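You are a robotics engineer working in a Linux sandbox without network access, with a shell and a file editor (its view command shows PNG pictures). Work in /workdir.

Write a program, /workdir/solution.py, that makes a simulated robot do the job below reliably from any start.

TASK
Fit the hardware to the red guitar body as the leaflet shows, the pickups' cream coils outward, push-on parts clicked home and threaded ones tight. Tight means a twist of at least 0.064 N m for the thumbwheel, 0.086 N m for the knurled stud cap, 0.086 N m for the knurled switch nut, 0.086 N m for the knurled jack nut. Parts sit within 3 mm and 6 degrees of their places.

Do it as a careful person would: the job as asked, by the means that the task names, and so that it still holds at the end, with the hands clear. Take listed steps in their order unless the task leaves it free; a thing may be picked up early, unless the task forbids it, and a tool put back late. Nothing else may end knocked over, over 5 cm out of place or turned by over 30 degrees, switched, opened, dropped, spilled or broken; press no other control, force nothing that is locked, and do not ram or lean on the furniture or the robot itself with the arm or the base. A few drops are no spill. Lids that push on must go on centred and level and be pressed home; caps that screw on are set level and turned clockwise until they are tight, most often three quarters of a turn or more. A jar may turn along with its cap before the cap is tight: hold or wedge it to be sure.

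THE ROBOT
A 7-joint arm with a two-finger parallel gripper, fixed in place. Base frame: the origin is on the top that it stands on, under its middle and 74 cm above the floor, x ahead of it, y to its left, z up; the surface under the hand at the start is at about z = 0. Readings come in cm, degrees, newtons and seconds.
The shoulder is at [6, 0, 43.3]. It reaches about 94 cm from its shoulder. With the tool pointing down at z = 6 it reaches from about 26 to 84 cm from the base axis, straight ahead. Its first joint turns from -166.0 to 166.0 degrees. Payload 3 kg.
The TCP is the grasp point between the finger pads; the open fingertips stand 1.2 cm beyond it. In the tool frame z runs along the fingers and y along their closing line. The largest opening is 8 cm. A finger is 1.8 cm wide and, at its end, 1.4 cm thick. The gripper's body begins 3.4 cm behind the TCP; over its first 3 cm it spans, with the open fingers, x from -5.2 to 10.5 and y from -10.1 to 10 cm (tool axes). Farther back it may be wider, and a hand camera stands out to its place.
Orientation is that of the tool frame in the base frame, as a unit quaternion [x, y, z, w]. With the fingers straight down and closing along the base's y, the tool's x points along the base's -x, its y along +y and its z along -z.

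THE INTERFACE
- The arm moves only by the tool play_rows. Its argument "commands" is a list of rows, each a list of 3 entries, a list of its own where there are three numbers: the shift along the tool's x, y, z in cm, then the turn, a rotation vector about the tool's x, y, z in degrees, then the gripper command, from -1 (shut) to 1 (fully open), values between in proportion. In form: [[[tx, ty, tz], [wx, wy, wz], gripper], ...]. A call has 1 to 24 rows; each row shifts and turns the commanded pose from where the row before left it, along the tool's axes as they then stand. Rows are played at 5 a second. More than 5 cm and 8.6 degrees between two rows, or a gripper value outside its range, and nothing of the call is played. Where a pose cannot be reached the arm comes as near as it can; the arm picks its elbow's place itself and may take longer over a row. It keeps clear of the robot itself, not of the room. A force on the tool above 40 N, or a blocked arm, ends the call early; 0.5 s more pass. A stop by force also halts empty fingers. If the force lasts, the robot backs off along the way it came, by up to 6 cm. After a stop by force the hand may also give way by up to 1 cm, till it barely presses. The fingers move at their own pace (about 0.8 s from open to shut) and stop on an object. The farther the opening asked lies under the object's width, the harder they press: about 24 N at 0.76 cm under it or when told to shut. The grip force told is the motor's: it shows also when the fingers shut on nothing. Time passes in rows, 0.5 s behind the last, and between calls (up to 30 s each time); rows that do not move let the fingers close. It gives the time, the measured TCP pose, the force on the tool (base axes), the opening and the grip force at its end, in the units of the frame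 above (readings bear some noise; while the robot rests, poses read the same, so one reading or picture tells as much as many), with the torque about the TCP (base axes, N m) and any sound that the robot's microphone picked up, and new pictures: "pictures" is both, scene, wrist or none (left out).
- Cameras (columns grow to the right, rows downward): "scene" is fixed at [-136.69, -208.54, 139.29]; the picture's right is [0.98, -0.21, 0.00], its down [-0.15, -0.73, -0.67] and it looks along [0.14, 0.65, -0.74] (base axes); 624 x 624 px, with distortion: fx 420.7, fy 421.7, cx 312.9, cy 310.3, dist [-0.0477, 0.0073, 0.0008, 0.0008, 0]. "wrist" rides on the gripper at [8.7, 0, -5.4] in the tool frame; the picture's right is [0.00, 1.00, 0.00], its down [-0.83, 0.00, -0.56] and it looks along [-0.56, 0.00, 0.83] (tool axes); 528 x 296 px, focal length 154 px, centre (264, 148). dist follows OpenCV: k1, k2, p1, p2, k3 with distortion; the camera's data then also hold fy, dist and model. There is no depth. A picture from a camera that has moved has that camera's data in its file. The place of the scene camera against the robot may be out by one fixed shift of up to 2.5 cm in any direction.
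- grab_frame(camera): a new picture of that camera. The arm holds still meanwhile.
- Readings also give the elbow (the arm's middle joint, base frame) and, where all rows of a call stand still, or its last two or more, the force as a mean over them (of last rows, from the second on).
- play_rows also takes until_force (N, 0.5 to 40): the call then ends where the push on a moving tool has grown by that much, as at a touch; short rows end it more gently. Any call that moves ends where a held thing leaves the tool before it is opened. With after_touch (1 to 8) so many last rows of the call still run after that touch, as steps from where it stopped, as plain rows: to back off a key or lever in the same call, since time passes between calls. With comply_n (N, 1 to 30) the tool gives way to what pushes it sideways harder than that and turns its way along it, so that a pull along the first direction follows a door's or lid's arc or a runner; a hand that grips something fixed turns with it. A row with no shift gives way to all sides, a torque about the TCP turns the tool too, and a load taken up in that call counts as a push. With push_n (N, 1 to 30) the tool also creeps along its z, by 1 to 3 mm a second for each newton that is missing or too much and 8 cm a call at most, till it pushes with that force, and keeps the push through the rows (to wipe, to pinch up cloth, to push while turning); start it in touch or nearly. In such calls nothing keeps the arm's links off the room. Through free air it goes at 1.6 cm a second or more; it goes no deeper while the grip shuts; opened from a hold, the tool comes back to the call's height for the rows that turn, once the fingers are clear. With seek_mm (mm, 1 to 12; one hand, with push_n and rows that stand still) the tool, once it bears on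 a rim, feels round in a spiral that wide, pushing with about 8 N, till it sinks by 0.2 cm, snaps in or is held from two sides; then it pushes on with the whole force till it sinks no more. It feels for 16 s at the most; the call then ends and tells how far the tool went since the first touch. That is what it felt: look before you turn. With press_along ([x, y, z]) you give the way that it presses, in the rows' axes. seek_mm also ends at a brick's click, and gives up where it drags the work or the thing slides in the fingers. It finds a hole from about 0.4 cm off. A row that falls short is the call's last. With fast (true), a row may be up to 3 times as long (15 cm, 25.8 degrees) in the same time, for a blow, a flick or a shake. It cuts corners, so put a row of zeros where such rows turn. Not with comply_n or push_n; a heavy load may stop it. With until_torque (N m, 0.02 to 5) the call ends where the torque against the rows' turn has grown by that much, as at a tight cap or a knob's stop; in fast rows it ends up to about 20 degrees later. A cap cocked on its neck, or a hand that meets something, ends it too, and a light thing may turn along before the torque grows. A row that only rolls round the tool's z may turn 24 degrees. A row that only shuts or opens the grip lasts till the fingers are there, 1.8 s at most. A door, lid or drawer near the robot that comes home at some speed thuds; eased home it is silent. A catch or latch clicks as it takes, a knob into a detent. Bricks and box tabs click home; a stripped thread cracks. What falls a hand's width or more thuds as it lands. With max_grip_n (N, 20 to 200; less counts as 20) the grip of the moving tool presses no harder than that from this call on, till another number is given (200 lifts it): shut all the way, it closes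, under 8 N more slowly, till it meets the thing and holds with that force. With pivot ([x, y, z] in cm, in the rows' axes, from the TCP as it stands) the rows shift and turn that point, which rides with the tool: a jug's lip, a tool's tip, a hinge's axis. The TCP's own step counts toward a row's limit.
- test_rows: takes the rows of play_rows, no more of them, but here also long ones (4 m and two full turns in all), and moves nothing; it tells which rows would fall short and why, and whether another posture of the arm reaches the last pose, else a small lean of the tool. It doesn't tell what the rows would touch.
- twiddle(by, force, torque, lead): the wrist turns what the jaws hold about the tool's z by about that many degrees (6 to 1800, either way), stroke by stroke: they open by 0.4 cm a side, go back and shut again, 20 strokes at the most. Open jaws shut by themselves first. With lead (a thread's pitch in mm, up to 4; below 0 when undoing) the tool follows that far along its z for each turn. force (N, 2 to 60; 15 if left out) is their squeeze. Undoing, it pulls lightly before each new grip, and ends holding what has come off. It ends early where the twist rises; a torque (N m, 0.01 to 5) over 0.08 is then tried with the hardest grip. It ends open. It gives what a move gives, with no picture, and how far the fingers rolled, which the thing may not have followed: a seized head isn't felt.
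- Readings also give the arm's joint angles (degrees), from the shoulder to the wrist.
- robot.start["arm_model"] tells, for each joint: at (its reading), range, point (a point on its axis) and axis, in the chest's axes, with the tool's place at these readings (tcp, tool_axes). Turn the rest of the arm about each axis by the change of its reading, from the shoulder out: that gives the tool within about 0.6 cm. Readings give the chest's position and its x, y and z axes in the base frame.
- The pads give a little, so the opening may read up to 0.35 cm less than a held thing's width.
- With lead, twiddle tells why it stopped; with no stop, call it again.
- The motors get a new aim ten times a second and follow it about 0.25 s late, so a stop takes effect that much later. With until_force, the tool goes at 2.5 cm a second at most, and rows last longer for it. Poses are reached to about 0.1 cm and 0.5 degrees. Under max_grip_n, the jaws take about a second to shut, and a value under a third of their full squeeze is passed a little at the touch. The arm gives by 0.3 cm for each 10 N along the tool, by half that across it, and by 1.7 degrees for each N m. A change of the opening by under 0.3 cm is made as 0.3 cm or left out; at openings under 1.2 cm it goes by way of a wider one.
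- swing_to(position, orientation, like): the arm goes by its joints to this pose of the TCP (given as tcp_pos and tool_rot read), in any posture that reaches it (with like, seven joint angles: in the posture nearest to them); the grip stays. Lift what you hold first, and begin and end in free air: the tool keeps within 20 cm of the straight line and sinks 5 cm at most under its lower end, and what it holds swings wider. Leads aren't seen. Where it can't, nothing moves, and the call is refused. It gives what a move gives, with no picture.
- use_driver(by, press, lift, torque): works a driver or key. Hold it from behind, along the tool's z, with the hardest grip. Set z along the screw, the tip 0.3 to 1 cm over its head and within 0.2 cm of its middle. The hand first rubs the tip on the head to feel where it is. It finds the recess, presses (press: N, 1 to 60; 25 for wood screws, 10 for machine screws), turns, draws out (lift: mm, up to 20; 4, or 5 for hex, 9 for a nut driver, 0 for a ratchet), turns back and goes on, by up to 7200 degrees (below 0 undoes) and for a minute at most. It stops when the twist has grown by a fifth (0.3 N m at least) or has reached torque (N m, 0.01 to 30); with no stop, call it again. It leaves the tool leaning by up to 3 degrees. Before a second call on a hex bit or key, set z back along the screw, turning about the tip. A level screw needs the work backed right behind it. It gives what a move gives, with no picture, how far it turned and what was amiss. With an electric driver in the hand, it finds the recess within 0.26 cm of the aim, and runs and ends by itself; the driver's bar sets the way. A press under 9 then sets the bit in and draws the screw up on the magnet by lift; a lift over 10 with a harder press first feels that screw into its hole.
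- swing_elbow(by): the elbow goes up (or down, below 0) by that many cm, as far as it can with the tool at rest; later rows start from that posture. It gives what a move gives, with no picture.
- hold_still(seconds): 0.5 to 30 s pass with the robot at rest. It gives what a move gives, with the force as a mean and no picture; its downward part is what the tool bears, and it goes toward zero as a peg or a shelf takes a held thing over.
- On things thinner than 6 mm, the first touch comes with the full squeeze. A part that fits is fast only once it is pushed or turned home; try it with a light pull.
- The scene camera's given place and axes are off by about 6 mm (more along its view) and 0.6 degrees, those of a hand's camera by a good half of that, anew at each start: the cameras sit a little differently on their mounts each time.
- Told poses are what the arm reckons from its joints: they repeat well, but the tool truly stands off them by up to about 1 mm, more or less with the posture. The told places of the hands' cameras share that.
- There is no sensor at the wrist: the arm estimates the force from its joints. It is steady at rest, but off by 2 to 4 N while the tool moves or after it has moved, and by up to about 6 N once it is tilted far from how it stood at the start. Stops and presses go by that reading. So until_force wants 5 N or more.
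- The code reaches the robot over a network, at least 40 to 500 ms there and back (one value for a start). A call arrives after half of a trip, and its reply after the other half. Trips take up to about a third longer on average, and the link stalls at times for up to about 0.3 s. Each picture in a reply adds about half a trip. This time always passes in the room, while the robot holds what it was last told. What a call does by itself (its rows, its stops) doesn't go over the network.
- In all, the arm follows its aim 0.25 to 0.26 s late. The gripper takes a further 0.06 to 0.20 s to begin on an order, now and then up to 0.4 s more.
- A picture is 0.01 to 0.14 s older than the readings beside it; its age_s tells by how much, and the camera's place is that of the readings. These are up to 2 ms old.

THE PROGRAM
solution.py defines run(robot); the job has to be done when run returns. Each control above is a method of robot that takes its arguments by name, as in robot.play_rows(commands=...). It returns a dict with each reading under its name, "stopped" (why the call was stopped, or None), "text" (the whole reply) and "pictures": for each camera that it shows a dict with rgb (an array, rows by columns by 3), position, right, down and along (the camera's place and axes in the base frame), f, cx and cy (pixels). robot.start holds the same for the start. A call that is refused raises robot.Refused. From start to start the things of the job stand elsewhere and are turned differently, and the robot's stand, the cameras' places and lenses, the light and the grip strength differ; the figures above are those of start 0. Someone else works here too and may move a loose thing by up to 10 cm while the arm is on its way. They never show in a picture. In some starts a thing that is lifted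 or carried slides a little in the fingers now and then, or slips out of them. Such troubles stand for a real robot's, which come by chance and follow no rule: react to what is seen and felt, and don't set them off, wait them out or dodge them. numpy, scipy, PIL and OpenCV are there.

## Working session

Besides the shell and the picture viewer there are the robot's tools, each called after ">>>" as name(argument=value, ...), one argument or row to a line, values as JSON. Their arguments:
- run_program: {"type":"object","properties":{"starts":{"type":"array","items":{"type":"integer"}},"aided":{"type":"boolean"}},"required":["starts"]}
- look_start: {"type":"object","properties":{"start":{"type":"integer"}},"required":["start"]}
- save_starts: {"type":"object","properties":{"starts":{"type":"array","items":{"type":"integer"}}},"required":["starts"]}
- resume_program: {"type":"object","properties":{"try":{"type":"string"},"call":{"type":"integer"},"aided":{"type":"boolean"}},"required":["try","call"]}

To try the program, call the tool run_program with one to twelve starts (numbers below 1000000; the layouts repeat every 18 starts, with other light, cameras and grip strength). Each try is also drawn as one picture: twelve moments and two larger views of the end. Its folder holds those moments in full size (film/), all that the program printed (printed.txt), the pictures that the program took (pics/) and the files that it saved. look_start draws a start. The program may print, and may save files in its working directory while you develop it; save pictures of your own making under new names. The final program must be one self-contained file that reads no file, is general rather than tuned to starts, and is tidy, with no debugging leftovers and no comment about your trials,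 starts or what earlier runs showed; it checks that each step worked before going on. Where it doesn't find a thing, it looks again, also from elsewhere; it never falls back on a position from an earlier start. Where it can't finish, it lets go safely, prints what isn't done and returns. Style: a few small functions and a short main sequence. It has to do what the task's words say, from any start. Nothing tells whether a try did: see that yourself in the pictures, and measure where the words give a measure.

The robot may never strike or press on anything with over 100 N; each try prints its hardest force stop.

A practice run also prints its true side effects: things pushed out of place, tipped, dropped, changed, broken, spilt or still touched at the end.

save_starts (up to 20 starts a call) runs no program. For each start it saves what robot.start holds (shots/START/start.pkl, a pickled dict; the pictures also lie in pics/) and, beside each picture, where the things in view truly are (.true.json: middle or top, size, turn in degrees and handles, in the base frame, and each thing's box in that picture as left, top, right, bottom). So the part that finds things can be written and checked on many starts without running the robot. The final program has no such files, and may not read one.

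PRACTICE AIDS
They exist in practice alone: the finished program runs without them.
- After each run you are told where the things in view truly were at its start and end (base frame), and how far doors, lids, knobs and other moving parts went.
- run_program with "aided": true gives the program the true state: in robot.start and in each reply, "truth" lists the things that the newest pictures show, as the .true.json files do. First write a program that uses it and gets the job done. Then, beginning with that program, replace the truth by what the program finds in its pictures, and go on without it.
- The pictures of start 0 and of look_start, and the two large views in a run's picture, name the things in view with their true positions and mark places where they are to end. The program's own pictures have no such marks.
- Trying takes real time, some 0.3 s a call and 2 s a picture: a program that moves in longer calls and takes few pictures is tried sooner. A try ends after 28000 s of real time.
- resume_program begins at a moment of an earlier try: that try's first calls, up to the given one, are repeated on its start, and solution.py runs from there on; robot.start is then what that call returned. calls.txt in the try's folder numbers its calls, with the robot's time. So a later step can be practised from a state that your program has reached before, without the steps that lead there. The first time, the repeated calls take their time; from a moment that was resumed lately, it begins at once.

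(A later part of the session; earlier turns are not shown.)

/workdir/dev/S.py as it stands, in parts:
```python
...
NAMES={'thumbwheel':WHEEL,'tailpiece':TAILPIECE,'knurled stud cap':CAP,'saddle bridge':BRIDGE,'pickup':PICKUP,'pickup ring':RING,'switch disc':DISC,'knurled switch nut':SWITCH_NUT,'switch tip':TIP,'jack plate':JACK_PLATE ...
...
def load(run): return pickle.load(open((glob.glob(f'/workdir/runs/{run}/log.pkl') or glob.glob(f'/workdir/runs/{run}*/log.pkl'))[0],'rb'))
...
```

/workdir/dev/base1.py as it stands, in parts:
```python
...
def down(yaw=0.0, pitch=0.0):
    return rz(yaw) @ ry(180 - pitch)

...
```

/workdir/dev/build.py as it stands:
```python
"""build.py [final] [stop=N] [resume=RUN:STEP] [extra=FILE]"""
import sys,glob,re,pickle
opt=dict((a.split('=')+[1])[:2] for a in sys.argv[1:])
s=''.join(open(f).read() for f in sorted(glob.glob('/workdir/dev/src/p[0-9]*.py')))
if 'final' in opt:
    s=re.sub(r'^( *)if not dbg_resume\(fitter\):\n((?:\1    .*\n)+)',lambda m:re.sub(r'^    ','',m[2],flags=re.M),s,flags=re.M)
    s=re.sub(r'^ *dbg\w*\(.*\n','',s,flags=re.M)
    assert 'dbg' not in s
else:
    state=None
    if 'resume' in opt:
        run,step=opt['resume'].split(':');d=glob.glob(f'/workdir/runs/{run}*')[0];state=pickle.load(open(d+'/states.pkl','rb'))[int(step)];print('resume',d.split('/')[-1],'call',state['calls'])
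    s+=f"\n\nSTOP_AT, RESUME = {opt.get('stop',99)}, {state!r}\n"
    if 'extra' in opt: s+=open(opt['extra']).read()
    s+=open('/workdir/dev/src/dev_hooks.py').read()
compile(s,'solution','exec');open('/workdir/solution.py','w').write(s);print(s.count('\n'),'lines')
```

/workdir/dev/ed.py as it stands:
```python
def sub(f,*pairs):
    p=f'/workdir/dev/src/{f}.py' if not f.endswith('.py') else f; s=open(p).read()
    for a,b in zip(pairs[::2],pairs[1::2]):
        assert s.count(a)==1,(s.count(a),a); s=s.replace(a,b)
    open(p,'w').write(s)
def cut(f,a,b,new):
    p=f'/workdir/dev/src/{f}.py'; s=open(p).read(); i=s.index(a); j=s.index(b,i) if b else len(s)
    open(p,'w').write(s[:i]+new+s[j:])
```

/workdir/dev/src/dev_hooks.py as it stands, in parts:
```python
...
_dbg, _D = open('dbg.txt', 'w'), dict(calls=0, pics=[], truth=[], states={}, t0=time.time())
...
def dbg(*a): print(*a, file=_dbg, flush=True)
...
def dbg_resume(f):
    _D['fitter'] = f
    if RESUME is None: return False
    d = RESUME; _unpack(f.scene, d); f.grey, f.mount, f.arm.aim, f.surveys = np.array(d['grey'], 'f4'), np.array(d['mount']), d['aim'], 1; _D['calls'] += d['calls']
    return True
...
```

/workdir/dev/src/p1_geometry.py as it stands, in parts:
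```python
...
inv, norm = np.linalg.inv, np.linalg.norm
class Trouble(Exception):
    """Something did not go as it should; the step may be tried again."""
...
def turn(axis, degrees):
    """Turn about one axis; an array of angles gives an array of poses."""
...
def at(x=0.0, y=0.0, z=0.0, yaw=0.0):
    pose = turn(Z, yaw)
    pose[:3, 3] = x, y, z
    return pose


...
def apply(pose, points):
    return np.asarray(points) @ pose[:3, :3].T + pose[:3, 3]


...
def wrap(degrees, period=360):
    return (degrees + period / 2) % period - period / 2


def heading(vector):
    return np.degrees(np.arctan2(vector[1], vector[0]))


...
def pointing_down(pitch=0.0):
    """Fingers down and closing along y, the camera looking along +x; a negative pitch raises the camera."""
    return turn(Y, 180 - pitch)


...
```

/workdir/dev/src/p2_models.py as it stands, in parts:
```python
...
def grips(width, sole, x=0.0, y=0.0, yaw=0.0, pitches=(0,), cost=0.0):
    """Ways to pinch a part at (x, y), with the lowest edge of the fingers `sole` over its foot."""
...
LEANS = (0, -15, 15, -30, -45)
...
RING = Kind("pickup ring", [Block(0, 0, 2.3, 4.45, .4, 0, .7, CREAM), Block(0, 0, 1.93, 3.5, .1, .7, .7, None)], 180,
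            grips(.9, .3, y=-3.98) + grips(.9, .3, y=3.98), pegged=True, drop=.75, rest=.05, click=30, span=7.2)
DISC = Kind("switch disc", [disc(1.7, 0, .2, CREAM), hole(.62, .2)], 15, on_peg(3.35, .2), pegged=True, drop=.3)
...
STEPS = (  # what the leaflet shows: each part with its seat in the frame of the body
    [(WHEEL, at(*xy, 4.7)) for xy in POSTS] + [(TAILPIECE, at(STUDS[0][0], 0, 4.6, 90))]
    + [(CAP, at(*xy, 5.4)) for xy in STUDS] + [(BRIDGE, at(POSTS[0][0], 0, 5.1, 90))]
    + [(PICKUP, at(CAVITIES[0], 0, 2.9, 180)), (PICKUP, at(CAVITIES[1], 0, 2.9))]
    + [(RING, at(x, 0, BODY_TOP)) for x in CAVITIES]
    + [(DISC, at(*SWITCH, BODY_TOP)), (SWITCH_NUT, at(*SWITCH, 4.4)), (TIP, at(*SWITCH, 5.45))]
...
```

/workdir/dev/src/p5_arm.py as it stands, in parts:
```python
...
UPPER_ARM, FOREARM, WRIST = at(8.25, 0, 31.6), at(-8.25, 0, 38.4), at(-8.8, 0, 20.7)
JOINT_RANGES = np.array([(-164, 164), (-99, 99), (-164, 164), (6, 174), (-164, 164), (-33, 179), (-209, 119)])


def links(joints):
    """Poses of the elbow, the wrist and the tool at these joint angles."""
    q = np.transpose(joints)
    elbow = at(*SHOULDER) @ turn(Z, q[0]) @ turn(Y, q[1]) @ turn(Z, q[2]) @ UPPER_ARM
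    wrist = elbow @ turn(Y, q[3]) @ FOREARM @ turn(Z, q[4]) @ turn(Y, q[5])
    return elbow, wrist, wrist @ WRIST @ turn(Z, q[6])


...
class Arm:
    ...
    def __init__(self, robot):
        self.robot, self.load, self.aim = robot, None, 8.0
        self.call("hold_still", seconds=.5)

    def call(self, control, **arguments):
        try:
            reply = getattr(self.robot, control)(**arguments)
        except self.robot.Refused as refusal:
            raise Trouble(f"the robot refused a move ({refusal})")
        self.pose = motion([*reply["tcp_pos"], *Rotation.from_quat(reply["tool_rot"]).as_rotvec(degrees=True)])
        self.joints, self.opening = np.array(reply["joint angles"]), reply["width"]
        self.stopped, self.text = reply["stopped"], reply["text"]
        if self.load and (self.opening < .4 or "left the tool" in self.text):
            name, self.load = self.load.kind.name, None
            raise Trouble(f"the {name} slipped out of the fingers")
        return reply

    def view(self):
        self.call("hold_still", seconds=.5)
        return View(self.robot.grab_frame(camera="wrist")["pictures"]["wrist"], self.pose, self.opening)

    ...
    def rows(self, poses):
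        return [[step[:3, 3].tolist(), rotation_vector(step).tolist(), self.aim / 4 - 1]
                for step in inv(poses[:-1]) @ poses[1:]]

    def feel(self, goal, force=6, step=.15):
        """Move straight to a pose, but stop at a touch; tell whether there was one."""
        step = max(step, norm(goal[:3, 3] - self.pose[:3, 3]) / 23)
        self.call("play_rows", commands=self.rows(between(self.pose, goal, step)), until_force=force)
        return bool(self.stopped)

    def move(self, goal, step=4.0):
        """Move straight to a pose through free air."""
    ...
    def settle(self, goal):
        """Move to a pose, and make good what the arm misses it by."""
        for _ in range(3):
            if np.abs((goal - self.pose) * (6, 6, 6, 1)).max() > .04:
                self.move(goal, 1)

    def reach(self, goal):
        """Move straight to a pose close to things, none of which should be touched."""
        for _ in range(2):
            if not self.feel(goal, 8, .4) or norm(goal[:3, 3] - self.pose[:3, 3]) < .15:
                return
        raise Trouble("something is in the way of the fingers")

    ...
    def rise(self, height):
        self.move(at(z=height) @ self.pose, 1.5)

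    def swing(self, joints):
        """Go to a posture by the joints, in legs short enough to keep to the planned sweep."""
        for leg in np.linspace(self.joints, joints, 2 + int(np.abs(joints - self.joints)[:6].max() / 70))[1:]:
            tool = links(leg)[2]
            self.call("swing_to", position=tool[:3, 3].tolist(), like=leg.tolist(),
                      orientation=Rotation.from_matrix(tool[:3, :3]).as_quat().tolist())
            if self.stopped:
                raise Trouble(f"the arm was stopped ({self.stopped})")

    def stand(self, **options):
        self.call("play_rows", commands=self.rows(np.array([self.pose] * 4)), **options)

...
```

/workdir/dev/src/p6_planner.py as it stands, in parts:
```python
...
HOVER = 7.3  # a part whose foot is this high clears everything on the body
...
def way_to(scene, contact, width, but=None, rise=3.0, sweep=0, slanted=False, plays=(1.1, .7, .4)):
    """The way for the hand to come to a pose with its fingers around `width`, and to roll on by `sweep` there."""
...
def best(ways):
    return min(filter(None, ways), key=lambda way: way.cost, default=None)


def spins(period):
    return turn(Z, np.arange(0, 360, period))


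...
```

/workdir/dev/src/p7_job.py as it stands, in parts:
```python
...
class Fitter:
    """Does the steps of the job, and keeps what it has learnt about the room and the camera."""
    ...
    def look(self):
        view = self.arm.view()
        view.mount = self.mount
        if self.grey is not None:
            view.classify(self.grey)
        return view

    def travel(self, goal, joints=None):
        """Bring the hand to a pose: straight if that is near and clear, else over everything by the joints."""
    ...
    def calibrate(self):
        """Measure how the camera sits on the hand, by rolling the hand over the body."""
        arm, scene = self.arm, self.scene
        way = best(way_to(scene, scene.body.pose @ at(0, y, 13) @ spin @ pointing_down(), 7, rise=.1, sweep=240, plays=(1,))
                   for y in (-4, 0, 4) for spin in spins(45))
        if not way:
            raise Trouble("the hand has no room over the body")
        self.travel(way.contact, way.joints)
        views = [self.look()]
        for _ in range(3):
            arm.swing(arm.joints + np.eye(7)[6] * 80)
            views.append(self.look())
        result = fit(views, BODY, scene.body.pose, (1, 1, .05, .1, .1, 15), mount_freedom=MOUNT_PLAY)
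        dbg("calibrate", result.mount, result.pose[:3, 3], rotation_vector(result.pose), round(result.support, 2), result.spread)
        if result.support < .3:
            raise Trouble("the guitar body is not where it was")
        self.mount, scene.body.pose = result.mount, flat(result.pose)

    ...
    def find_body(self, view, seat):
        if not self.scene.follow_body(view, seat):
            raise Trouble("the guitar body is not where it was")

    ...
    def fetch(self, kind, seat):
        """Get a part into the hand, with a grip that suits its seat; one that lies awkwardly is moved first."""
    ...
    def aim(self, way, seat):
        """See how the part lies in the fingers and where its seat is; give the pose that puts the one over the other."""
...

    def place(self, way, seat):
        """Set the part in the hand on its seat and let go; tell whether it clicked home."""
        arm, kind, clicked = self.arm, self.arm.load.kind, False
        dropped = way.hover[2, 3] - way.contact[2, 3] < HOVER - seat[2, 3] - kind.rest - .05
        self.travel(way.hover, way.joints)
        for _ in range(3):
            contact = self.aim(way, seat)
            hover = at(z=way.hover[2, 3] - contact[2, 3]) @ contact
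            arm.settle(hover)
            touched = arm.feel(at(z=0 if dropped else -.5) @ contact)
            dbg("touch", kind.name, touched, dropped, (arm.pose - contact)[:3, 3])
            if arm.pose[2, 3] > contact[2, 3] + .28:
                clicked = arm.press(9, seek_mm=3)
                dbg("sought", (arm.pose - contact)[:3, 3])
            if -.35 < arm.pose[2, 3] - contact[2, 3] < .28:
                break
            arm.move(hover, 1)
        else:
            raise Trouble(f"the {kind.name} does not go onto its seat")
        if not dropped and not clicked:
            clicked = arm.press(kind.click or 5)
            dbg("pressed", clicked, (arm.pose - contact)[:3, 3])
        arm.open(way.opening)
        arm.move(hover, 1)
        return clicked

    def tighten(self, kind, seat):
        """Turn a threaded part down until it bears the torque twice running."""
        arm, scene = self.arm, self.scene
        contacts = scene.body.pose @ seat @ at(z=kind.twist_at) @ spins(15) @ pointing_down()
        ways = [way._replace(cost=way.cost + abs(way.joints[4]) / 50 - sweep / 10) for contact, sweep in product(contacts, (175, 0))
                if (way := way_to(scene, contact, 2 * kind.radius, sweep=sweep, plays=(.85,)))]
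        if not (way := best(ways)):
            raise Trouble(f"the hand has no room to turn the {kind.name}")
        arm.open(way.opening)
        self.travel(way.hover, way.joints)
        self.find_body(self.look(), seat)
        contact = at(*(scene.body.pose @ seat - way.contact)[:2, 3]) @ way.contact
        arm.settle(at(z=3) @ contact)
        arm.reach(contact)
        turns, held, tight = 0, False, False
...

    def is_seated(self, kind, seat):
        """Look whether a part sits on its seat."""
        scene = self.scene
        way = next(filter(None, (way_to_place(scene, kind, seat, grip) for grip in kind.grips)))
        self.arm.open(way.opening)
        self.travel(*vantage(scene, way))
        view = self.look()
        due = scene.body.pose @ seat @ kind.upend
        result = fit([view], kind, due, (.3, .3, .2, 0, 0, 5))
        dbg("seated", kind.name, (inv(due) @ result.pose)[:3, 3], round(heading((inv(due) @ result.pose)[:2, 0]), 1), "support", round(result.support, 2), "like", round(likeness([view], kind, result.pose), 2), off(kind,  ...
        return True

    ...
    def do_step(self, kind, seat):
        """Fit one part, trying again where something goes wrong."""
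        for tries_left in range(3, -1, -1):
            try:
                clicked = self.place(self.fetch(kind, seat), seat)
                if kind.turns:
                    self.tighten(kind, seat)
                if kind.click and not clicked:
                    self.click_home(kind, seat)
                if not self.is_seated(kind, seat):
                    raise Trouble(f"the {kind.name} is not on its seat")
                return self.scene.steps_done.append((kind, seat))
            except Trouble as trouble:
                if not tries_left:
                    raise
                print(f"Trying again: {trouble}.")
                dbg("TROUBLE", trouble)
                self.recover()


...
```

```bash
cd /workdir/dev; cat > e.py <<'EOF'
from ed import *
cut('p5_arm','    def swing(self, joints):','    def stand(', '''    def swing_to(self, pose, joints):
        self.call("swing_to", position=pose[:3, 3].tolist(), like=joints.tolist(),
                  orientation=Rotation.from_matrix(pose[:3, :3]).as_quat().tolist())
        if self.stopped:
            raise Trouble(f"the arm was stopped ({self.stopped})")

    def swing(self, joints):
        """Go to a posture by the joints, in legs short enough to keep to the planned sweep."""
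        for leg in np.linspace(self.joints, joints, 2 + int(np.abs(joints - self.joints)[:6].max() / 70))[1:]:
            self.swing_to(links(leg)[2], leg)

''')
cut('p5_arm','    def stand(',None,'''    def stand(self, rows=3, **options):
        self.call("play_rows", commands=self.rows(np.array([self.pose] * (rows + 1))), **options)

    def open(self, width):
        self.load = None
        if width != self.aim:
            self.aim = min(width, 8.0)
            self.stand()

    def pinch(self, width, doubt, force=200):
        """Shut the fingers on something that should be this wide; the pads give a little."""
        self.aim = 0.0
        self.stand(3 if force == 200 else 6, max_grip_n=force)
        if abs(self.opening + .08 - width) > doubt:
            raise Trouble(f"the fingers closed on {self.opening:.1f} cm instead of {width:.1f} cm")

    def stroke(self, pose, joints, sweep, width):
        """Turn a part clockwise with a light grip, and turn back open. The last joint does it alone, so the hand stays on its axis."""
        opening = self.aim
        self.pinch(width, .3, 20)
        self.swing_to(pose @ turn(Z, sweep), joints + ROLL * sweep)
        self.open(opening)
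        self.swing_to(pose, joints)

    def twist(self, degrees, torque):
        """Turn a part clockwise with a firm grip; tell how far, and whether it bore the torque."""
        self.stand(1, max_grip_n=32)
        reply = self.call("twiddle", by=degrees, force=30, torque=torque, lead=.01)
        self.aim = min(self.opening, 8.0)
        return reply["fingers rolled"], "torque asked for" in self.text

    def press(self, force, rows=3, **options):
        """Push straight down."""
        self.stand(rows, push_n=force, press_along=(-self.pose[2, :3]).tolist(), **options)
''')
sub('p5_arm','self.robot, self.load, self.aim = robot, None, 8.0','self.robot, self.load, self.aim, self.clicks = robot, None, 8.0, 0',
 '''        if self.load and (self.opening''','''        self.clicks += "snap" in self.text or "click" in self.text
        if self.load and (self.opening''',
 '''(-209, 119)])
''','''(-209, 119)])
ROLL = np.eye(7)[6]
''')
sub('p7_job','arm.swing(arm.joints + np.eye(7)[6] * 80)','arm.swing(arm.joints + ROLL * 80)')
cut('p7_job','    def place(self','    def is_seated','''    def place(self, way, seat):
        """Set the part in the hand on its seat, press it down and let go."""
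        arm, kind = self.arm, self.arm.load.kind
        dropped = way.hover[2, 3] - way.contact[2, 3] < HOVER - seat[2, 3] - kind.rest - .05
        self.travel(way.hover, way.joints)
        for _ in range(3):
            contact = self.aim(way, seat)
            hover = at(z=way.hover[2, 3] - contact[2, 3]) @ contact
            arm.settle(hover)
            touched = arm.feel(at(z=0 if dropped else -.5) @ contact)
            dbg("touch", kind.name, touched, dropped, (arm.pose - contact)[:3, 3])
            if arm.pose[2, 3] > contact[2, 3] + .28:
                arm.press(9, seek_mm=3)
                dbg("sought", (arm.pose - contact)[:3, 3])
            if -.35 - kind.rest * (kind.click > 0) < arm.pose[2, 3] - contact[2, 3] < .28:
                break
            arm.move(hover, 1)
        else:
            raise Trouble(f"the {kind.name} does not go onto its seat")
        if not dropped and not arm.clicks:
            arm.press(kind.click or 5, 9 if kind.click else 3)
            dbg("pressed", arm.clicks, (arm.pose - contact)[:3, 3])
        arm.open(way.opening)
        arm.move(hover, 1)

    def over_seat(self, way, seat):
        """Bring the empty hand over a seat; give the way's contact, corrected by sight."""
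        self.arm.open(way.opening)
        self.travel(way.hover, way.joints)
        self.find_body(self.look(), seat)
        contact = at(*(self.scene.body.pose @ seat - way.contact)[:2, 3]) @ way.contact
        self.arm.settle(at(z=3) @ contact)
        return contact

    def tighten(self, kind, seat, turns):
        """Spin a threaded part down by nearly so many turns, and then twist it until it bears the torque twice running."""
        arm, scene = self.arm, self.scene
        contacts = scene.body.pose @ seat @ at(z=kind.twist_at) @ spins(15) @ pointing_down()
        for sweep in (270, 180, 120, 60):
            if way := best(way_to(scene, contact, 2 * kind.radius, sweep=sweep, plays=(.85,)) for contact in contacts):
                break
        else:
            raise Trouble(f"the hand has no room to turn the {kind.name}")
        contact = self.over_seat(way, seat)
        arm.reach(contact)
        joints, strokes = arm.joints, int(np.ceil(turns * 360 / sweep))
        for done in range(strokes):
            arm.stroke(at(z=kind.rest * (1 - done / strokes) / 2) @ contact, joints, (turns * 360 - 25) / strokes, 2 * kind.radius)
        held = 0
        for rolled in range(0, kind.turns * 360 + 300, 60):
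            arm.swing_to(contact, joints)
            turned, stopped = arm.twist(60, kind.torque * (1.3 if rolled < 300 else 1.05))
            dbg("twist", turned, stopped, round(heading((inv(contact) @ arm.pose)[:2, 0])), (arm.pose - contact)[:3, 3])
            held = stopped * (held + 1 if turned < 20 else 1)
            if held == 2:
                return arm.rise(3)
        raise Trouble(f"the {kind.name} does not get tight")

    def click_home(self, kind, seat):
        arm, scene = self.arm, self.scene
        height = apply(kind.upend, kind.points)[:, 2].max()
        ways = [(grip.cost, way_to(scene, scene.body.pose @ seat @ spin @ grip.pose, kind.span, plays=(0,)))
                for grip in grips(kind.span, height, pitches=LEANS) for spin in spins(180 if kind.span else 30)]
        way = best(way._replace(cost=way.cost + cost) for cost, way in ways if way)
        if not way:
            raise Trouble(f"the hand has no room to press the {kind.name}")
        arm.open(way.opening)
        self.travel(way.hover, way.joints)
        arm.feel(way.contact)
        dbg("click touch", (arm.pose - way.contact)[:3, 3])
        for force in np.linspace(kind.click, 30, 3):
            if not arm.clicks:
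                arm.press(force, 9)
                dbg("click", force, arm.clicks, (arm.pose - way.contact)[:3, 3])
        sunk = arm.pose[2, 3] < way.contact[2, 3] + .15
        arm.move(way.hover, 1)
        if not arm.clicks and not sunk:
            raise Trouble(f"the {kind.name} does not click home")

''')
sub('p7_job','''                clicked = self.place(self.fetch(kind, seat), seat)
                if kind.turns:
                    self.tighten(kind, seat)
                if kind.click and not clicked:''','''                way = self.fetch(kind, seat)
                self.arm.clicks = 0
                self.place(way, seat)
                if kind.turns:
                    self.tighten(kind, seat, kind.turns)
                if kind.click and not self.arm.clicks:''')
sub('p2_models','click=30, span','click=20, span')
EOF
python e.py; python build.py stop=5 resume=028_start9:3; grep -A12 -m1 TROUBLE /workdir/runs/028_start0/dbg.txt >/dev/null; grep '^found pickup \[' /workdir/runs/028_start0/dbg.txt | head
```

```text
resume 028_start9 call 226
1433 lines
found pickup [ 29.4 -12.9   0. ] 0.52  
found pickup [28.4 -2.9  0. ] 0.48  
found pickup [35.2 -0.7  0. ] 0.48  
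```

>>> resume_program(
  try="028_start9",
  call=226,
  aided=true,
)

```text
start 9: the program ran to its end; ended at 1101 s after 153 calls; force stops 0; side effects: none; picture: runs/029_start9/film.png
truly, at the start (base frame, cm): guitar body middle [31.0, 18.4, 3.2], turned -92.0 degrees; pickup middle [17.2, -10.8, 1.2], turned -95.0 degrees; pickup middle [23.5, -18.3, 1.2], turned -87.0 degrees; tailpiece middle [17.6, 49.0, 0.7], turned 18.0 degrees; saddle bridge middle [8.9, 61.8, 0.7], turned 75.0 degrees; control plate middle [44.2, 57.1, 1.8], turned -64.0 degrees; switch disc middle [37.3, 57.5, 1.8], turned -64.0 degrees; jack plate middle [40.8, 50.4, 1.8], turned -64.0 degrees; pickup ring middle [37.2, -21.1, 2.1], turned 1.0 degrees; pickup ring middle [43.1, -21.1, 2.1], turned 1.0 degrees; knurled stud cap middle [6.9, 54.5, 0.6], turned 66.0 degrees; knurled stud cap middle [14.3, 66.5, 0.6], turned -154.0 degrees; tone knob middle [26.7, -8.3, 0.7], turned -114.0 degrees; knurled switch nut middle [31.4, -17.2, 2.0], turned -89.0 degrees; parts board middle [39.3, 54.6, 1.1], turned -64.0 degrees
truly, at the end (base frame, cm): guitar body middle [30.6, 18.1, 3.2], turned -91.0 degrees; pickup middle [17.2, -10.8, 1.2], turned -95.0 degrees; pickup middle [23.5, -18.3, 1.2], turned -87.0 degrees; tailpiece middle [30.8, 28.7, 5.3], turned -2.0 degrees; saddle bridge middle [8.9, 61.8, 0.7], turned 75.0 degrees; control plate middle [44.2, 57.1, 1.8], turned -64.0 degrees; pickup ring middle [37.2, -21.1, 2.1], turned 1.0 degrees; pickup ring middle [43.1, -21.1, 2.1], turned 1.0 degrees; thumbwheel middle [34.4, 24.0, 4.9], turned -94.0 degrees; thumbwheel middle [27.0, 24.2, 4.9], turned 15.0 degrees; knurled stud cap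 middle [26.7, 28.8, 6.0], turned -144.0 degrees; tone knob middle [26.7, -8.3, 0.7], turned -114.0 degrees; knurled switch nut middle [31.4, -17.2, 2.0], turned -89.0 degrees; knurled jack nut middle [36.1, 47.5, 2.0], turned -63.0 degrees; leaflet middle [60.4, 10.5, 13.3], turned -89.0 degrees; parts board middle [39.3, 54.6, 1.1], turned -63.0 degrees
Stopped: development stop. Not fitted: bridge, pickup, pickup, pickup ring, pickup ring, switch disc, switch nut, switch tip, jack plate, jack nut, control plate, cream knob, black knob, cream knob, black knob.
```

```bash
cd /workdir/runs; cat > /workdir/dev/f.sh <<'EOF'
#!/bin/bash
sed 's/ spread \[[^]]*\]//; s/stops so far.*//; s/stopped in row/row/; s/the force on the tool changed.*/F/; s/the twist at the wrist rose.*for/TORQ/; s/play_rows/rows/; s/fingers rolled/rolled/; s/ tilt 0$//' | cut -c1-${1:-190}
EOF
chmod +x /workdir/dev/f.sh; d=$(ls -d 029* | tail -1); grep -A75 -m1 '^pressed' $d/dbg.txt | /workdir/dev/f.sh | head -48; grep '^twist\|^seated\|^====\|TROUB' $d/dbg.txt
```

```text
pressed 0 [ 0.03 -0.23  0.1 ]
  . 251 t670.8 rows 3  [34.96 28.64  7.42] F [-1.9, -0.4, -0.2] w 2.64 g 0.1 q [ 44  30   0 148  -2   1 -42]  
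  . 252 t671.9 rows 2  [34.89 28.87  8.68] F [-2.5, -0.5, -0.8] w 2.64 g 0.0 q [ 44  27   0 149  -2   2 -41]  
  . 253 t673.5 rows 3  [34.93 28.86  8.67] F [-2.4, -0.7, -0.8] w 2.35 g 0.2 q [ 44  27   0 149  -2   2 -41]  
  . 254 t674.4 rows 1  [34.9  28.85  9.69] F [-1.8, 0.5, -0.6] w 2.35 g 0.1 q [ 44  25   0 150  -2   4 -41]  
  . 255 t677.9 swing_to   [34.92 28.62 10.29] F [-1.6, 0.7, 0.9] w 2.35 g 0.0 q [  44   24    0  150    1    4 -150]  
  . pic 3
body [-0.01 -0.04] -0.01 [-0.    0.07 -0.04] support 0.75
  . 258 t680.4 rows 1  [34.92 28.63 10.38] F [-1.4, 1.5, 0.6] w 2.35 g 0.0 q [  46   24    0  151    1    4 -149]  
  . 259 t681.4 rows 1  [34.94 28.53 10.29] F [-1.1, 1.1, -0.2] w 2.35 g 0.1 q [  44   24    0  151    1    4 -150]  
  . 260 t682.3 rows 1  [34.94 28.53 10.3 ] F [-1.5, 0.9, -0.4] w 2.35 g 0.0 q [  44   24    0  151    1    4 -150]  
  . 261 t684.6 rows 8 {'until_force': 8} [34.95 28.63  7.37] F [0.0, 0.9, 0.5] w 2.35 g 0.1 q [  44   30    0  148    0    1 -149]  
  . 262 t687.1 rows 6 {'max_grip_n': 20} [34.97 28.58  7.37] F [1.7, -1.1, 0.2] w 1.49 g 19.8 q [  44   30    0  149    0    0 -149]  
  . 263 t695.0 swing_to   [34.93 28.6   7.35] F [1.5, 2.7, -4.4] w 1.49 g 19.3 q [ 45  30   0 148   4   0 111]  
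  . 264 t697.6 rows 3  [34.92 28.62  7.23] F [0.3, 1.7, 0.2] w 2.47 g 0.1 q [ 45  30   0 148   4   0 111]  
  . 265 t704.5 swing_to   [34.95 28.56  7.49] F [-1.3, 0.4, 0.2] w 2.47 g 0.0 q [  43   30    0  148   -4    0 -145]  
  . 266 t707.1 rows 6 {'max_grip_n': 20} [34.94 28.58  7.49] F [-1.4, 0.5, 0.5] w 1.49 g 20.7 q [  43   30    0  148   -4    0 -145]  
  . 267 t714.0 swing_to   [34.93 28.57  7.42] F [0.2, 1.1, -0.7] w 1.46 g 20.8 q [ 46  30   0 148   5   0 110]  
  . 268 t715.5 rows 3  [34.93 28.57  7.41] F [-0.3, 0.8, -0.7] w 2.47 g 0.0 q [ 46  30   0 148   5   0 110]  
  . 269 t722.4 swing_to   [34.88 28.55  7.44] F [-0.5, 1.1, -1.8] w 2.47 g 0.1 q [  43   30    0  148   -5    0 -144]  
  . 270 t725.1 rows 6 {'max_grip_n': 20} [34.95 28.57  7.42] F [-0.5, 2.0, -2.0] w 1.46 g 20.1 q [  43   30    0  148   -5    0 -144]  
  . 271 t732.8 swing_to   [34.93 28.59  7.36] F [-0.5, 1.0, -1.4] w 1.46 g 20.3 q [ 45  30   0 148   6   0 109]  
  . 272 t735.1 rows 3  [34.92 28.59  7.44] F [-1.1, 0.2, -0.9] w 2.47 g 0.1 q [ 45  30   0 148   6   0 109]  
  . 273 t742.0 swing_to   [34.9  28.59  7.4 ] F [-1.4, 0.8, -0.7] w 2.47 g 0.1 q [  43   30    0  148   -3    1 -146]  
  . 274 t744.8 rows 6 {'max_grip_n': 20} [34.91 28.58  7.4 ] F [-1.4, 0.8, -0.3] w 1.46 g 20.8 q [  43   30    0  148   -3    1 -146]  
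  . 275 t752.5 swing_to   [34.97 28.57  7.28] F [-0.7, 0.5, -1.9] w 1.46 g 20.9 q [ 46  30   0 148   6   1 109]  
  . 276 t754.7 rows 3  [34.94 28.54  7.37] F [-0.1, 0.3, -2.0] w 2.47 g 0.0 q [ 46  30   0 148   6   1 109]  
  . 277 t761.7 swing_to   [34.89 28.6   7.36] F [-0.5, 0.9, -0.9] w 2.47 g 0.0 q [  43   30    0  148   -6    1 -144]  
  . 278 t762.6 swing_to   [34.88 28.6   7.36] F [-0.5, 0.9, -0.9] w 2.47 g 0.2 q [  43   30    0  148   -6    1 -144]  
  . 279 t763.5 rows 1 {'max_grip_n': 32} [34.88 28.6   7.36] F [-0.6, 0.9, -0.9] w 2.47 g 0.1 q [  43   30    0  148   -6    1 -144]  
  . 280 t777.1 twiddle  {'by': 60, 'force': 30, 'torque': 0.112, 'lead': 0.01} [34.89 28.59  7.33] F [0.7, 2.4, -2.1] w 2.47 g 0.1 q [  47   30    0  148   11    0 -112] TORQ rolled: 32.0 / 
twist 32.0 True 46 [-0.04  0.01  0.01]
  . 281 t778.8 swing_to   [34.93 28.56  7.31] F [-0.8, 1.9, 0.0] w 2.47 g 0.1 q [  43   30    0  148   -6    1 -143]  
  . 282 t779.7 rows 1 {'max_grip_n': 32} [34.93 28.56  7.31] F [-0.8, 1.9, 0.1] w 2.47 g 0.1 q [  43   30    0  148   -6    1 -143]  
  . 283 t791.4 twiddle  {'by': 60, 'force': 30, 'torque': 0.112, 'lead': 0.01} [34.94 28.58  7.29] F [-3.0, 1.1, -1.0] w 2.47 g 0.0 q [  43   30    0  148   -5    0 -138] TORQ rolled: 2.0 / 
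twist 2.0 True 6 [ 0.01  0.   -0.03]
  . 284 t792.5 rows 2  [34.97 28.54 10.3 ] F [-1.7, 0.8, -0.9] w 2.47 g 0.1 q [  42   24    0  150   -5    4 -138]  
  . 285 t794.0 rows 3  [34.97 28.55 10.31] F [-1.7, 1.0, -0.9] w 2.76 g 0.1 q [  42   24    0  150   -5    4 -138]  
  . 286 t797.2 swing_to   [34.95 28.56 13.88] F [-2.4, 0.4, -2.2] w 2.76 g 0.1 q [ 44  17   0 153   0   9 -43]  
  . pic 4
seated stud cap [-0.04  0.   -0.  ] -0.0 support 0.52 like 0.62 | off [ 0.03 -0.02] foot 0.00 yaw -0.0
==== step 4 stud cap call 288 real 585
  . 289 t801.5 swing_to   [14.13 66.39  9.74] F [-0.7, 0.9, -0.7] w 2.76 g 0.1 q [ 81  49   2  95  -2  34 -50]  
  . 290 t802.5 rows 1  [14.28 66.5   8.04] F [-0.5, 2.4, 0.6] w 2.76 g 0.2 q [ 81  52   2  94  -2  33 -50]  
  . pic 5
  cand stud cap [14.28 66.52  0.  ] moved [0.08 0.12] support 0.51 like 0.67 | off [-0.02  0.02] foot 0.00 yaw 0.0
  cand stud cap [13.31 74.46  0.  ] moved [-0.89  8.06] support 0.27 like 0.38 | off [-0.99  7.96] foot 0.00 yaw 0.0
  cand stud cap [10.38 64.99  0.  ] moved [-3.82 -1.41] support 0.44 like 0.39 | off [-3.92 -1.51] foot 0.00 yaw 0.0
==== step 3 stud cap call 227 real 417
twist 32.0 True 46 [-0.04  0.01  0.01]
twist 2.0 True 6 [ 0.01  0.   -0.03]
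seated stud cap [-0.04  0.   -0.  ] -0.0 support 0.52 like 0.62 | off [ 0.03 -0.02] foot 0.00 yaw -0.0 tilt 0
==== step 4 stud cap call 288 real 585
twist 31.0 True 13 [-0.03 -0.04 -0.01]
twist 60.0 False 60 [-0.04 -0.02 -0.02]
twist 0.0 True 1 [-0.02  0.   -0.02]
twist 60.0 False 60 [-0.07 -0.05 -0.02]
twist 60.0 False 60 [-0.06 -0.07 -0.03]
twist 0.0 True 0 [-0.01  0.05 -0.03]
twist 22.0 True 23 [ 0.    0.03 -0.05]
twist 60.0 False 60 [-0.02 -0.03  0.  ]
twist 0.0 True 1 [ 0.01  0.01 -0.02]
twist 60.0 False 60 [-0.02 -0.04 -0.02]
twist 0.0 True -1 [ 0.    0.06 -0.02]
twist 2.0 True 2 [ 0.    0.08 -0.04]
seated stud cap [-0.03 -0.03  0.01] 0.0 support 0.52 like 0.6 | off [ 0.02 -0.04] foot 0.00 yaw -0.0 tilt 0
==== step 5 bridge call 376 real 850
```

```bash
cd /workdir/dev; cat > t9.py <<'EOF'
from S import *
import sys,re
for run in sum((runs(p) for p in sys.argv[1:]),[]):
    L=load(run); txt=open(f'/workdir/runs/{run}/dbg.txt').read(); g=max(float(x) for x in re.findall(r' g ([\d.]+) q',txt))
    out=[]
    for step,(kind,seat) in enumerate(STEPS):
        if not kind.turns: continue
        ys=[]
        for l in L:
            if l['step'] is not None and l['step']>=step and l['body'] is not None:
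                P=(l['body']@seat)[:2,3]
                ts=[t for t in l['truth'] if NAMES.get(t['name']) is kind and norm(np.array(t['centre'][:2])-P)<.7 and t['foot_top_z'][0]<seat[2,3]+kind.rest+.15]
                b=[t for t in l['truth'] if t['name']=='guitar body']
                if ts and b: ys.append((ts[0]['yaw']-b[0]['yaw'],ts[0]['foot_top_z'][0]))
        if len(ys)>1 and ys[0][1]>seat[2,3]+.1: out.append(f"{kind.name[:4]} {wrap(ys[0][0]-ys[-1][0]):.0f}({ys[-1][1]-seat[2,3]:.1f})")
    print(run,g,out)
EOF
python t9.py 027 028 029; python -c "
from S import *
L=load('029_start9');print([t for t in L[-2]['truth'] if 'cap' in t['name']])"; grep '^twist\|^turns' ../runs/028_start0/dbg.txt | cut -c1-24 | tr '\n' ';'
```

```text
027_start0 24.7 ['thum -3(0.0)', 'thum -1(0.0)']
027_start14 32.8 ['thum -11(0.0)', 'thum 0(0.0)', 'stud 8(0.0)']
027_start16 43.7 ['thum -7(0.0)', 'thum -3(0.0)', 'stud 17(0.0)']
027_start3 28.5 ['thum -3(0.0)', 'thum -3(0.0)']
027_start7 45.2 ['thum -3(0.0)']
027_start9 42.6 ['thum -4(0.0)', 'thum -4(0.0)', 'stud 22(0.0)']
028_start0 24.7 ['thum 1(0.0)', 'thum 42(0.0)', 'stud 14(0.0)', 'stud 14(0.0)', 'swit 10(0.0)']
028_start14 32.8 ['thum -1(0.0)', 'thum -4(0.0)', 'stud 16(0.0)', 'stud 17(0.0)', 'swit 1(0.0)', 'jack 12(0.0)']
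028_start16 43.6 ['thum -6(0.0)', 'thum -4(0.0)']
028_start3 28.5 ['thum -4(0.0)', 'thum -3(0.0)', 'stud 23(0.0)', 'stud 15(0.0)']
028_start7 45.8 ['thum 46(0.0)', 'thum -4(0.0)', 'stud 15(0.0)', 'stud 157(0.1)']
028_start9 42.7 ['thum 13(0.0)', 'thum -4(0.0)', 'stud 17(0.0)', 'stud 31(0.2)']
029_start9 42.5 ['stud 14(0.0)', 'stud 20(0.0)']
[{'name': 'knurled stud cap', 'centre': [34.9, 28.6, 6.0], 'size': [1.6, 1.6, 1.2], 'yaw': 19.0, 'tilt': 0, 'foot_top_z': [5.4, 6.6]}, {'name': 'knurled stud cap', 'centre': [26.7, 28.8, 6.0], 'size': [1.6, 1.6, 1.2], 'yaw': -144.0, 'tilt': 0, 'foot_top_z': [5.4, 6.6]}]
twist 700.0 False 161 [-;twist 700.0 False 161 [-;twist 700.0 False 160 [-;twist 53.0 True 10 [-0.0;twist 1.0 True 3 [ 0.02 ;turns thumbwheel 6.04 Tr;twist 700.0 False 161 [ ;twist 700.0 False 161 [-;twist 700.0 False 160 [-;twist 86.0 True 54 [-0.0;twist 1.0 True 2 [-0.04 ;turns thumbwheel 6.13 Tr;twist 236.0 True 158 [-0;twist 120.0 False 120 [-;twist 655.0 True 97 [-0.;twist 2.0 True 6 [ 0.08 ;turns stud cap 2.86 True;twist 700.0 False -11 [-;twist 343.0 True 143 [ 0;twist 2.0 True 13 [-0.02;turns stud cap 2.95 True;twist 700.0 False 160 [ ;twist 700.0 False 160 [ ;twist 700.0 False 161 [-;twist 42.0 True 1 [-0.01;twist 0.0 True 1 [-0.01 ;turns switch nut 6.01 Tr;
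```

```bash
cd /workdir/dev; cat > x1.py <<'EOF'
def run(robot):
    f=Fitter(robot); dbg_resume(f); arm=f.arm; arm.aim=2.47
    contact=arm.pose.copy(); contact[2,3]=7.33; joints=arm.joints
    def mz(): return np.array(arm.call('hold_still',seconds=.5)['moment'])
    def yaw():
        arm.view(); return [t['yaw'] for t in _D['truth'] if 'cap' in t['name'] and t['centre'][2]>5]
    dbg('yaw0',yaw())
    for force,deg in ((20,15),(20,15),(20,8),(20,8),(20,30),(20,30),(24,30),(24,30),(28,30),(32,30),(32,30),(200,30),(200,30)):
        arm.swing_to(contact,joints); m0=mz(); arm.pinch(1.55,.3,force); m1=mz()
        r=arm.call('swing_to',position=contact[:3,3].tolist(),like=(joints+ROLL*deg).tolist(),orientation=Rotation.from_matrix((contact@turn(Z,deg))[:3,:3]).as_quat().tolist())
        m2=np.array(r['moment']); m3=mz(); arm.open(2.47); m4=mz()
        dbg('EXP',force,deg,'g',r['grasp_force'],'mz',*[f'{m[2]:.3f}' for m in (m0,m1,m2,m3,m4)],'yaw',yaw())
EOF
python build.py resume=028_start9:3 extra=x1.py
```

```text
resume 028_start9 call 226
1445 lines
```

>>> resume_program(
  try="029_start9",
  call=277,
  aided=true,
)

```text
start 9: the program ran to its end; ended at 936 s after 133 calls; force stops 0; side effects: none; picture: runs/030_start9/film.png
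truly, at the start (base frame, cm): guitar body middle [31.0, 18.4, 3.2], turned -92.0 degrees; pickup middle [17.2, -10.8, 1.2], turned -95.0 degrees; pickup middle [23.5, -18.3, 1.2], turned -87.0 degrees; tailpiece middle [17.6, 49.0, 0.7], turned 18.0 degrees; saddle bridge middle [8.9, 61.8, 0.7], turned 75.0 degrees; control plate middle [44.2, 57.1, 1.8], turned -64.0 degrees; switch disc middle [37.3, 57.5, 1.8], turned -64.0 degrees; jack plate middle [40.8, 50.4, 1.8], turned -64.0 degrees; pickup ring middle [37.2, -21.1, 2.1], turned 1.0 degrees; pickup ring middle [43.1, -21.1, 2.1], turned 1.0 degrees; knurled stud cap middle [6.9, 54.5, 0.6], turned 66.0 degrees; knurled stud cap middle [14.3, 66.5, 0.6], turned -154.0 degrees; tone knob middle [26.7, -8.3, 0.7], turned -114.0 degrees; knurled switch nut middle [31.4, -17.2, 2.0], turned -89.0 degrees; parts board middle [39.3, 54.6, 1.1], turned -64.0 degrees
truly, at the end (base frame, cm): guitar body middle [30.6, 18.1, 3.2], turned -91.0 degrees; pickup middle [17.2, -10.8, 1.2], turned -95.0 degrees; pickup middle [23.5, -18.3, 1.2], turned -87.0 degrees; tailpiece middle [30.8, 28.7, 5.3], turned -2.0 degrees; control plate middle [44.2, 57.1, 1.8], turned -64.0 degrees; switch disc middle [37.2, 57.5, 1.8], turned -64.0 degrees; jack plate middle [40.8, 50.4, 1.8], turned -63.0 degrees; pickup ring middle [37.2, -21.1, 2.1], turned 1.0 degrees; pickup ring middle [43.1, -21.1, 2.1], turned 1.0 degrees; thumbwheel middle [34.4, 24.0, 4.9], turned -94.0 degrees; knurled stud cap middle [34.9, 28.6, 6.0], turned 12.0 degrees; thumbwheel middle [27.0, 24.1, 4.9], turned 14.0 degrees; knurled stud cap middle [14.3, 66.5, 0.6], turned -154.0 degrees; knurled jack nut middle [36.1, 47.5, 2.0], turned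 -63.0 degrees; parts board middle [39.3, 54.6, 1.1], turned -63.0 degrees; leaflet middle [60.4, 10.5, 13.3], turned -89.0 degrees
```

```bash
cd /workdir/runs; d=$(ls -d 030* | tail -1); grep -v '^  \.' $d/dbg.txt; head -12 $d/dbg.txt | ../dev/f.sh; sed -n '270,285p' 029_start9/calls.txt | cut -c1-120
```

```text
yaw0 [60.0]
EXP 20 15 g 20.6 mz 0.130 0.130 0.070 0.070 0.100 yaw [45.0]
EXP 20 15 g 20.8 mz -0.020 -0.010 0.090 0.040 0.040 yaw [31.0]
EXP 20 8 g 20.2 mz 0.010 0.010 0.120 0.050 0.080 yaw [26.0]
EXP 20 8 g 20.7 mz 0.040 0.060 0.060 0.050 0.010 yaw [24.0]
EXP 20 30 g 20.5 mz -0.040 -0.080 0.000 -0.050 -0.080 yaw [23.0]
EXP 20 30 g 19.9 mz 0.160 0.180 0.200 0.180 0.150 yaw [23.0]
EXP 24 30 g 24.5 mz 0.010 0.010 -0.030 -0.020 -0.040 yaw [21.0]
EXP 24 30 g 24.9 mz 0.150 0.190 0.210 0.120 0.070 yaw [21.0]
EXP 28 30 g 26.6 mz 0.120 0.110 0.260 0.210 0.190 yaw [20.0]
EXP 32 30 g 29.8 mz 0.100 0.100 0.120 0.080 0.030 yaw [18.0]
EXP 32 30 g 31.2 mz 0.000 -0.020 -0.070 -0.060 -0.140 yaw [17.0]
EXP 200 30 g 42.4 mz 0.050 -0.010 0.310 0.230 0.220 yaw [12.0]
EXP 200 30 g 42.3 mz 0.270 0.260 0.160 0.100 0.120 yaw [12.0]
real 215 cpu 1
  . pic 0
yaw0 [60.0]
  . 230 t764.5 swing_to   [34.91 28.57  7.32] F [-1.9, 0.7, -1.4] w 2.47 g 0.1 q [  43   30    0  148   -5    1 -144]  
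  . 232 t768.4 rows 6 {'max_grip_n': 20} [34.91 28.58  7.32] F [-2.2, 0.7, -0.4] w 1.49 g 20.4 q [  43   30    0  148   -5    1 -144]  
  . 234 t770.8 swing_to   [34.91 28.58  7.31] F [-1.3, 1.4, -1.4] w 1.49 g 20.6 q [  44   30    0  148    0    1 -134]  
  . 236 t773.7 rows 3  [34.91 28.57  7.31] F [-1.1, 1.3, -1.6] w 2.47 g 0.1 q [  44   30    0  148    0    1 -134]  
  . pic 1
EXP 20 15 g 20.6 mz 0.130 0.130 0.070 0.070 0.100 yaw [45.0]
  . 240 t777.6 swing_to   [34.89 28.59  7.3 ] F [-0.8, 0.0, -1.5] w 2.47 g 0.1 q [  43   30    0  148   -7    1 -143]  
  . 242 t781.5 rows 6 {'max_grip_n': 20} [34.89 28.58  7.3 ] F [-0.5, -0.3, -1.6] w 1.49 g 20.7 q [  43   30    0  148   -7    1 -143]  
  . 244 t783.9 swing_to   [34.89 28.58  7.3 ] F [-1.4, 0.0, 0.1] w 1.46 g 20.8 q [  44   30    0  148    0    1 -133]  
  . 246 t786.6 rows 3  [34.89 28.58  7.29] F [-1.4, -0.2, -0.1] w 2.47 g 0.0 q [  44   30    0  148    0    1 -133]  
270 725.1 s play_rows
271 732.8 s swing_to
272 735.1 s play_rows
273 742.0 s swing_to
274 744.8 s play_rows
275 752.5 s swing_to
276 754.7 s play_rows
277 761.7 s swing_to
278 762.6 s swing_to
279 763.5 s play_rows
280 777.1 s twiddle
281 778.8 s swing_to
282 779.7 s play_rows
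283 791.4 s twiddle
284 792.5 s play_rows
285 794.0 s play_rows
```

```bash
cd /workdir/dev; python -c "
import pickle;d=pickle.load(open('/workdir/shots/20/start.pkl','rb'));print(d.keys());print(d['text'][:300])"; cat > x1.py <<'EOF'
def run(robot):
    f=Fitter(robot); dbg_resume(f); arm=f.arm; arm.aim=2.47
    here=arm.pose.copy(); b=heading(f.scene.body.pose[:2,0])
    c0=min((at(*here[:2,3],0,b+s)@pointing_down() for s in (90,270)),key=lambda p:abs(wrap(heading((inv(here)@p)[:2,0])-90)))
    d=heading((inv(here)@c0)[:2,0]); joints=arm.joints+ROLL*d; dbg('roll',d)
    def yaw():
        arm.view(); return [t['yaw'] for t in _D['truth'] if 'cap' in t['name'] and t['centre'][2]>5]
    arm.swing_to(at(z=7.4)@c0,joints); joints=arm.joints
    for z,force,deg in ((7.35,20,60),(7.35,20,14),(7.35,20,14),(7.15,20,14),(7.15,20,14),(6.95,20,14),(6.95,20,14),(6.75,20,14),(6.75,20,14),(6.75,24,14),(6.75,24,14),(6.75,32,14),(6.75,32,14)):
        c=at(z=z)@c0@turn(Z,-deg/2)
        arm.swing_to(c,joints-ROLL*deg/2); arm.pinch(1.55,.3,force); w=arm.opening
        arm.swing_to(c@turn(Z,deg),joints+ROLL*deg/2); arm.open(2.47)
        dbg('EXP',z,force,deg,'w',w,arm.pose[:3,3],'yaw',yaw())
EOF
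python build.py resume=028_start9:3 extra=x1.py
```

```text
dict_keys(['stopped', 'text', 'clock', 'tcp_pos', 'tool_rot', 'force', 'moment', 'width', 'grasp_force', 'joint angles', 'elbow', 'chest position', 'chest axes', 'pictures', 'arm_model'])
clock: 0.0
tcp_pos: [47.3, 17.12, 31.14]
tool_rot: [0.001, 1.0, 0.0, -0.001]
force: [0.0, 0.0, 0.0]
moment: [0.0, 0.0, 0.0]
width: 7.99
grasp_force: 0.0
joint angles: [19.3, -6.4, 3.2, 145.8, 0.5, 40.7, 22.2]
elbow: [10.2, 2.0, 75.61]
chest position: [-0.01, 0.01, 43.3]
chest axes: [[1.0, 0.0, 0.0],
resume 028_start9 call 226
1446 lines
```

>>> resume_program(
  try="029_start9",
  call=277,
  aided=true,
)

```text
start 9: the program ran to its end; ended at 875 s after 80 calls; force stops 0; side effects: none; picture: runs/031_start9/film.png
truly, at the start (base frame, cm): guitar body middle [31.0, 18.4, 3.2], turned -92.0 degrees; pickup middle [17.2, -10.8, 1.2], turned -95.0 degrees; pickup middle [23.5, -18.3, 1.2], turned -87.0 degrees; tailpiece middle [17.6, 49.0, 0.7], turned 18.0 degrees; saddle bridge middle [8.9, 61.8, 0.7], turned 75.0 degrees; control plate middle [44.2, 57.1, 1.8], turned -64.0 degrees; switch disc middle [37.3, 57.5, 1.8], turned -64.0 degrees; jack plate middle [40.8, 50.4, 1.8], turned -64.0 degrees; pickup ring middle [37.2, -21.1, 2.1], turned 1.0 degrees; pickup ring middle [43.1, -21.1, 2.1], turned 1.0 degrees; knurled stud cap middle [6.9, 54.5, 0.6], turned 66.0 degrees; knurled stud cap middle [14.3, 66.5, 0.6], turned -154.0 degrees; tone knob middle [26.7, -8.3, 0.7], turned -114.0 degrees; knurled switch nut middle [31.4, -17.2, 2.0], turned -89.0 degrees; parts board middle [39.3, 54.6, 1.1], turned -64.0 degrees
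truly, at the end (base frame, cm): guitar body middle [30.6, 18.1, 3.2], turned -91.0 degrees; pickup middle [17.2, -10.8, 1.2], turned -95.0 degrees; pickup middle [23.5, -18.3, 1.2], turned -87.0 degrees; tailpiece middle [30.8, 28.7, 5.3], turned -1.0 degrees; saddle bridge middle [8.9, 61.8, 0.7], turned 75.0 degrees; control plate middle [44.2, 57.1, 1.8], turned -64.0 degrees; jack plate middle [40.8, 50.4, 1.8], turned -63.0 degrees; pickup ring middle [37.2, -21.1, 2.1], turned 1.0 degrees; pickup ring middle [43.1, -21.1, 2.1], turned 1.0 degrees; thumbwheel middle [34.4, 24.0, 4.9], turned -94.0 degrees; knurled stud cap middle [34.9, 28.6, 6.0], turned 18.0 degrees; knurled stud cap middle [14.3, 66.5, 0.6], turned -154.0 degrees; knurled jack nut middle [36.1, 47.5, 2.0], turned -63.0 degrees; parts board middle [39.3, 54.6, 1.1], turned -63.0 degrees; leaflet middle [60.4, 10.5, 13.3], turned -89.0 degrees
```

```bash
cd /workdir/runs; d=$(ls -d 031* | tail -1); grep -v '^  \.' $d/dbg.txt
```

```text
roll 14.75381966809443
EXP 7.35 20 60 w 1.49 [34.92 28.6   7.33] yaw [24.0]
EXP 7.35 20 14 w 1.46 [34.96 28.58  7.3 ] yaw [24.0]
EXP 7.35 20 14 w 1.46 [34.95 28.57  7.3 ] yaw [23.0]
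EXP 7.15 20 14 w 1.49 [34.93 28.57  7.14] yaw [23.0]
EXP 7.15 20 14 w 1.49 [34.92 28.57  7.16] yaw [23.0]
EXP 6.95 20 14 w 1.46 [34.93 28.55  6.99] yaw [23.0]
EXP 6.95 20 14 w 1.46 [34.92 28.56  6.99] yaw [23.0]
EXP 6.75 20 14 w 1.46 [34.94 28.56  6.77] yaw [23.0]
EXP 6.75 20 14 w 1.46 [34.94 28.57  6.75] yaw [23.0]
EXP 6.75 24 14 w 1.46 [34.94 28.56  6.74] yaw [22.0]
EXP 6.75 24 14 w 1.46 [34.94 28.57  6.73] yaw [22.0]
EXP 6.75 32 14 w 1.46 [34.93 28.58  6.71] yaw [20.0]
EXP 6.75 32 14 w 1.46 [34.9  28.58  6.79] yaw [18.0]
real 161 cpu 1
```

```bash
cd /workdir/dev; cat > x1.py <<'EOF'
def run(robot):
    f=Fitter(robot); dbg_resume(f); arm=f.arm; arm.aim=2.47
    c=arm.pose.copy(); c[2,3]=7.4; joints=arm.joints
    def yaw():
        arm.view(); return [t['yaw'] for t in _D['truth'] if 'cap' in t['name'] and t['centre'][2]>5][0]
    for torque in (.05,.08,.11,.14,.17)*3:
        arm.swing_to(c,joints); y0=yaw(); arm.stand(1,max_grip_n=200)
        r=arm.call('twiddle',by=70,force=60,torque=torque,lead=.01); arm.aim=2.47; y=yaw()
        dbg('EXP',torque,'from',33-y0,'delta',33-y,r['fingers rolled'],'asked for' in r['text'],(r['stopped'] or '')[:80])
        arm.swing_to(c,joints); arm.pinch(1.55,.3); d=33-y+25
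        arm.swing_to(c@turn(Z,-d),joints-ROLL*d); arm.open(2.47)
EOF
python build.py resume=028_start9:3 extra=x1.py
```

```text
resume 028_start9 call 226
1444 lines
```

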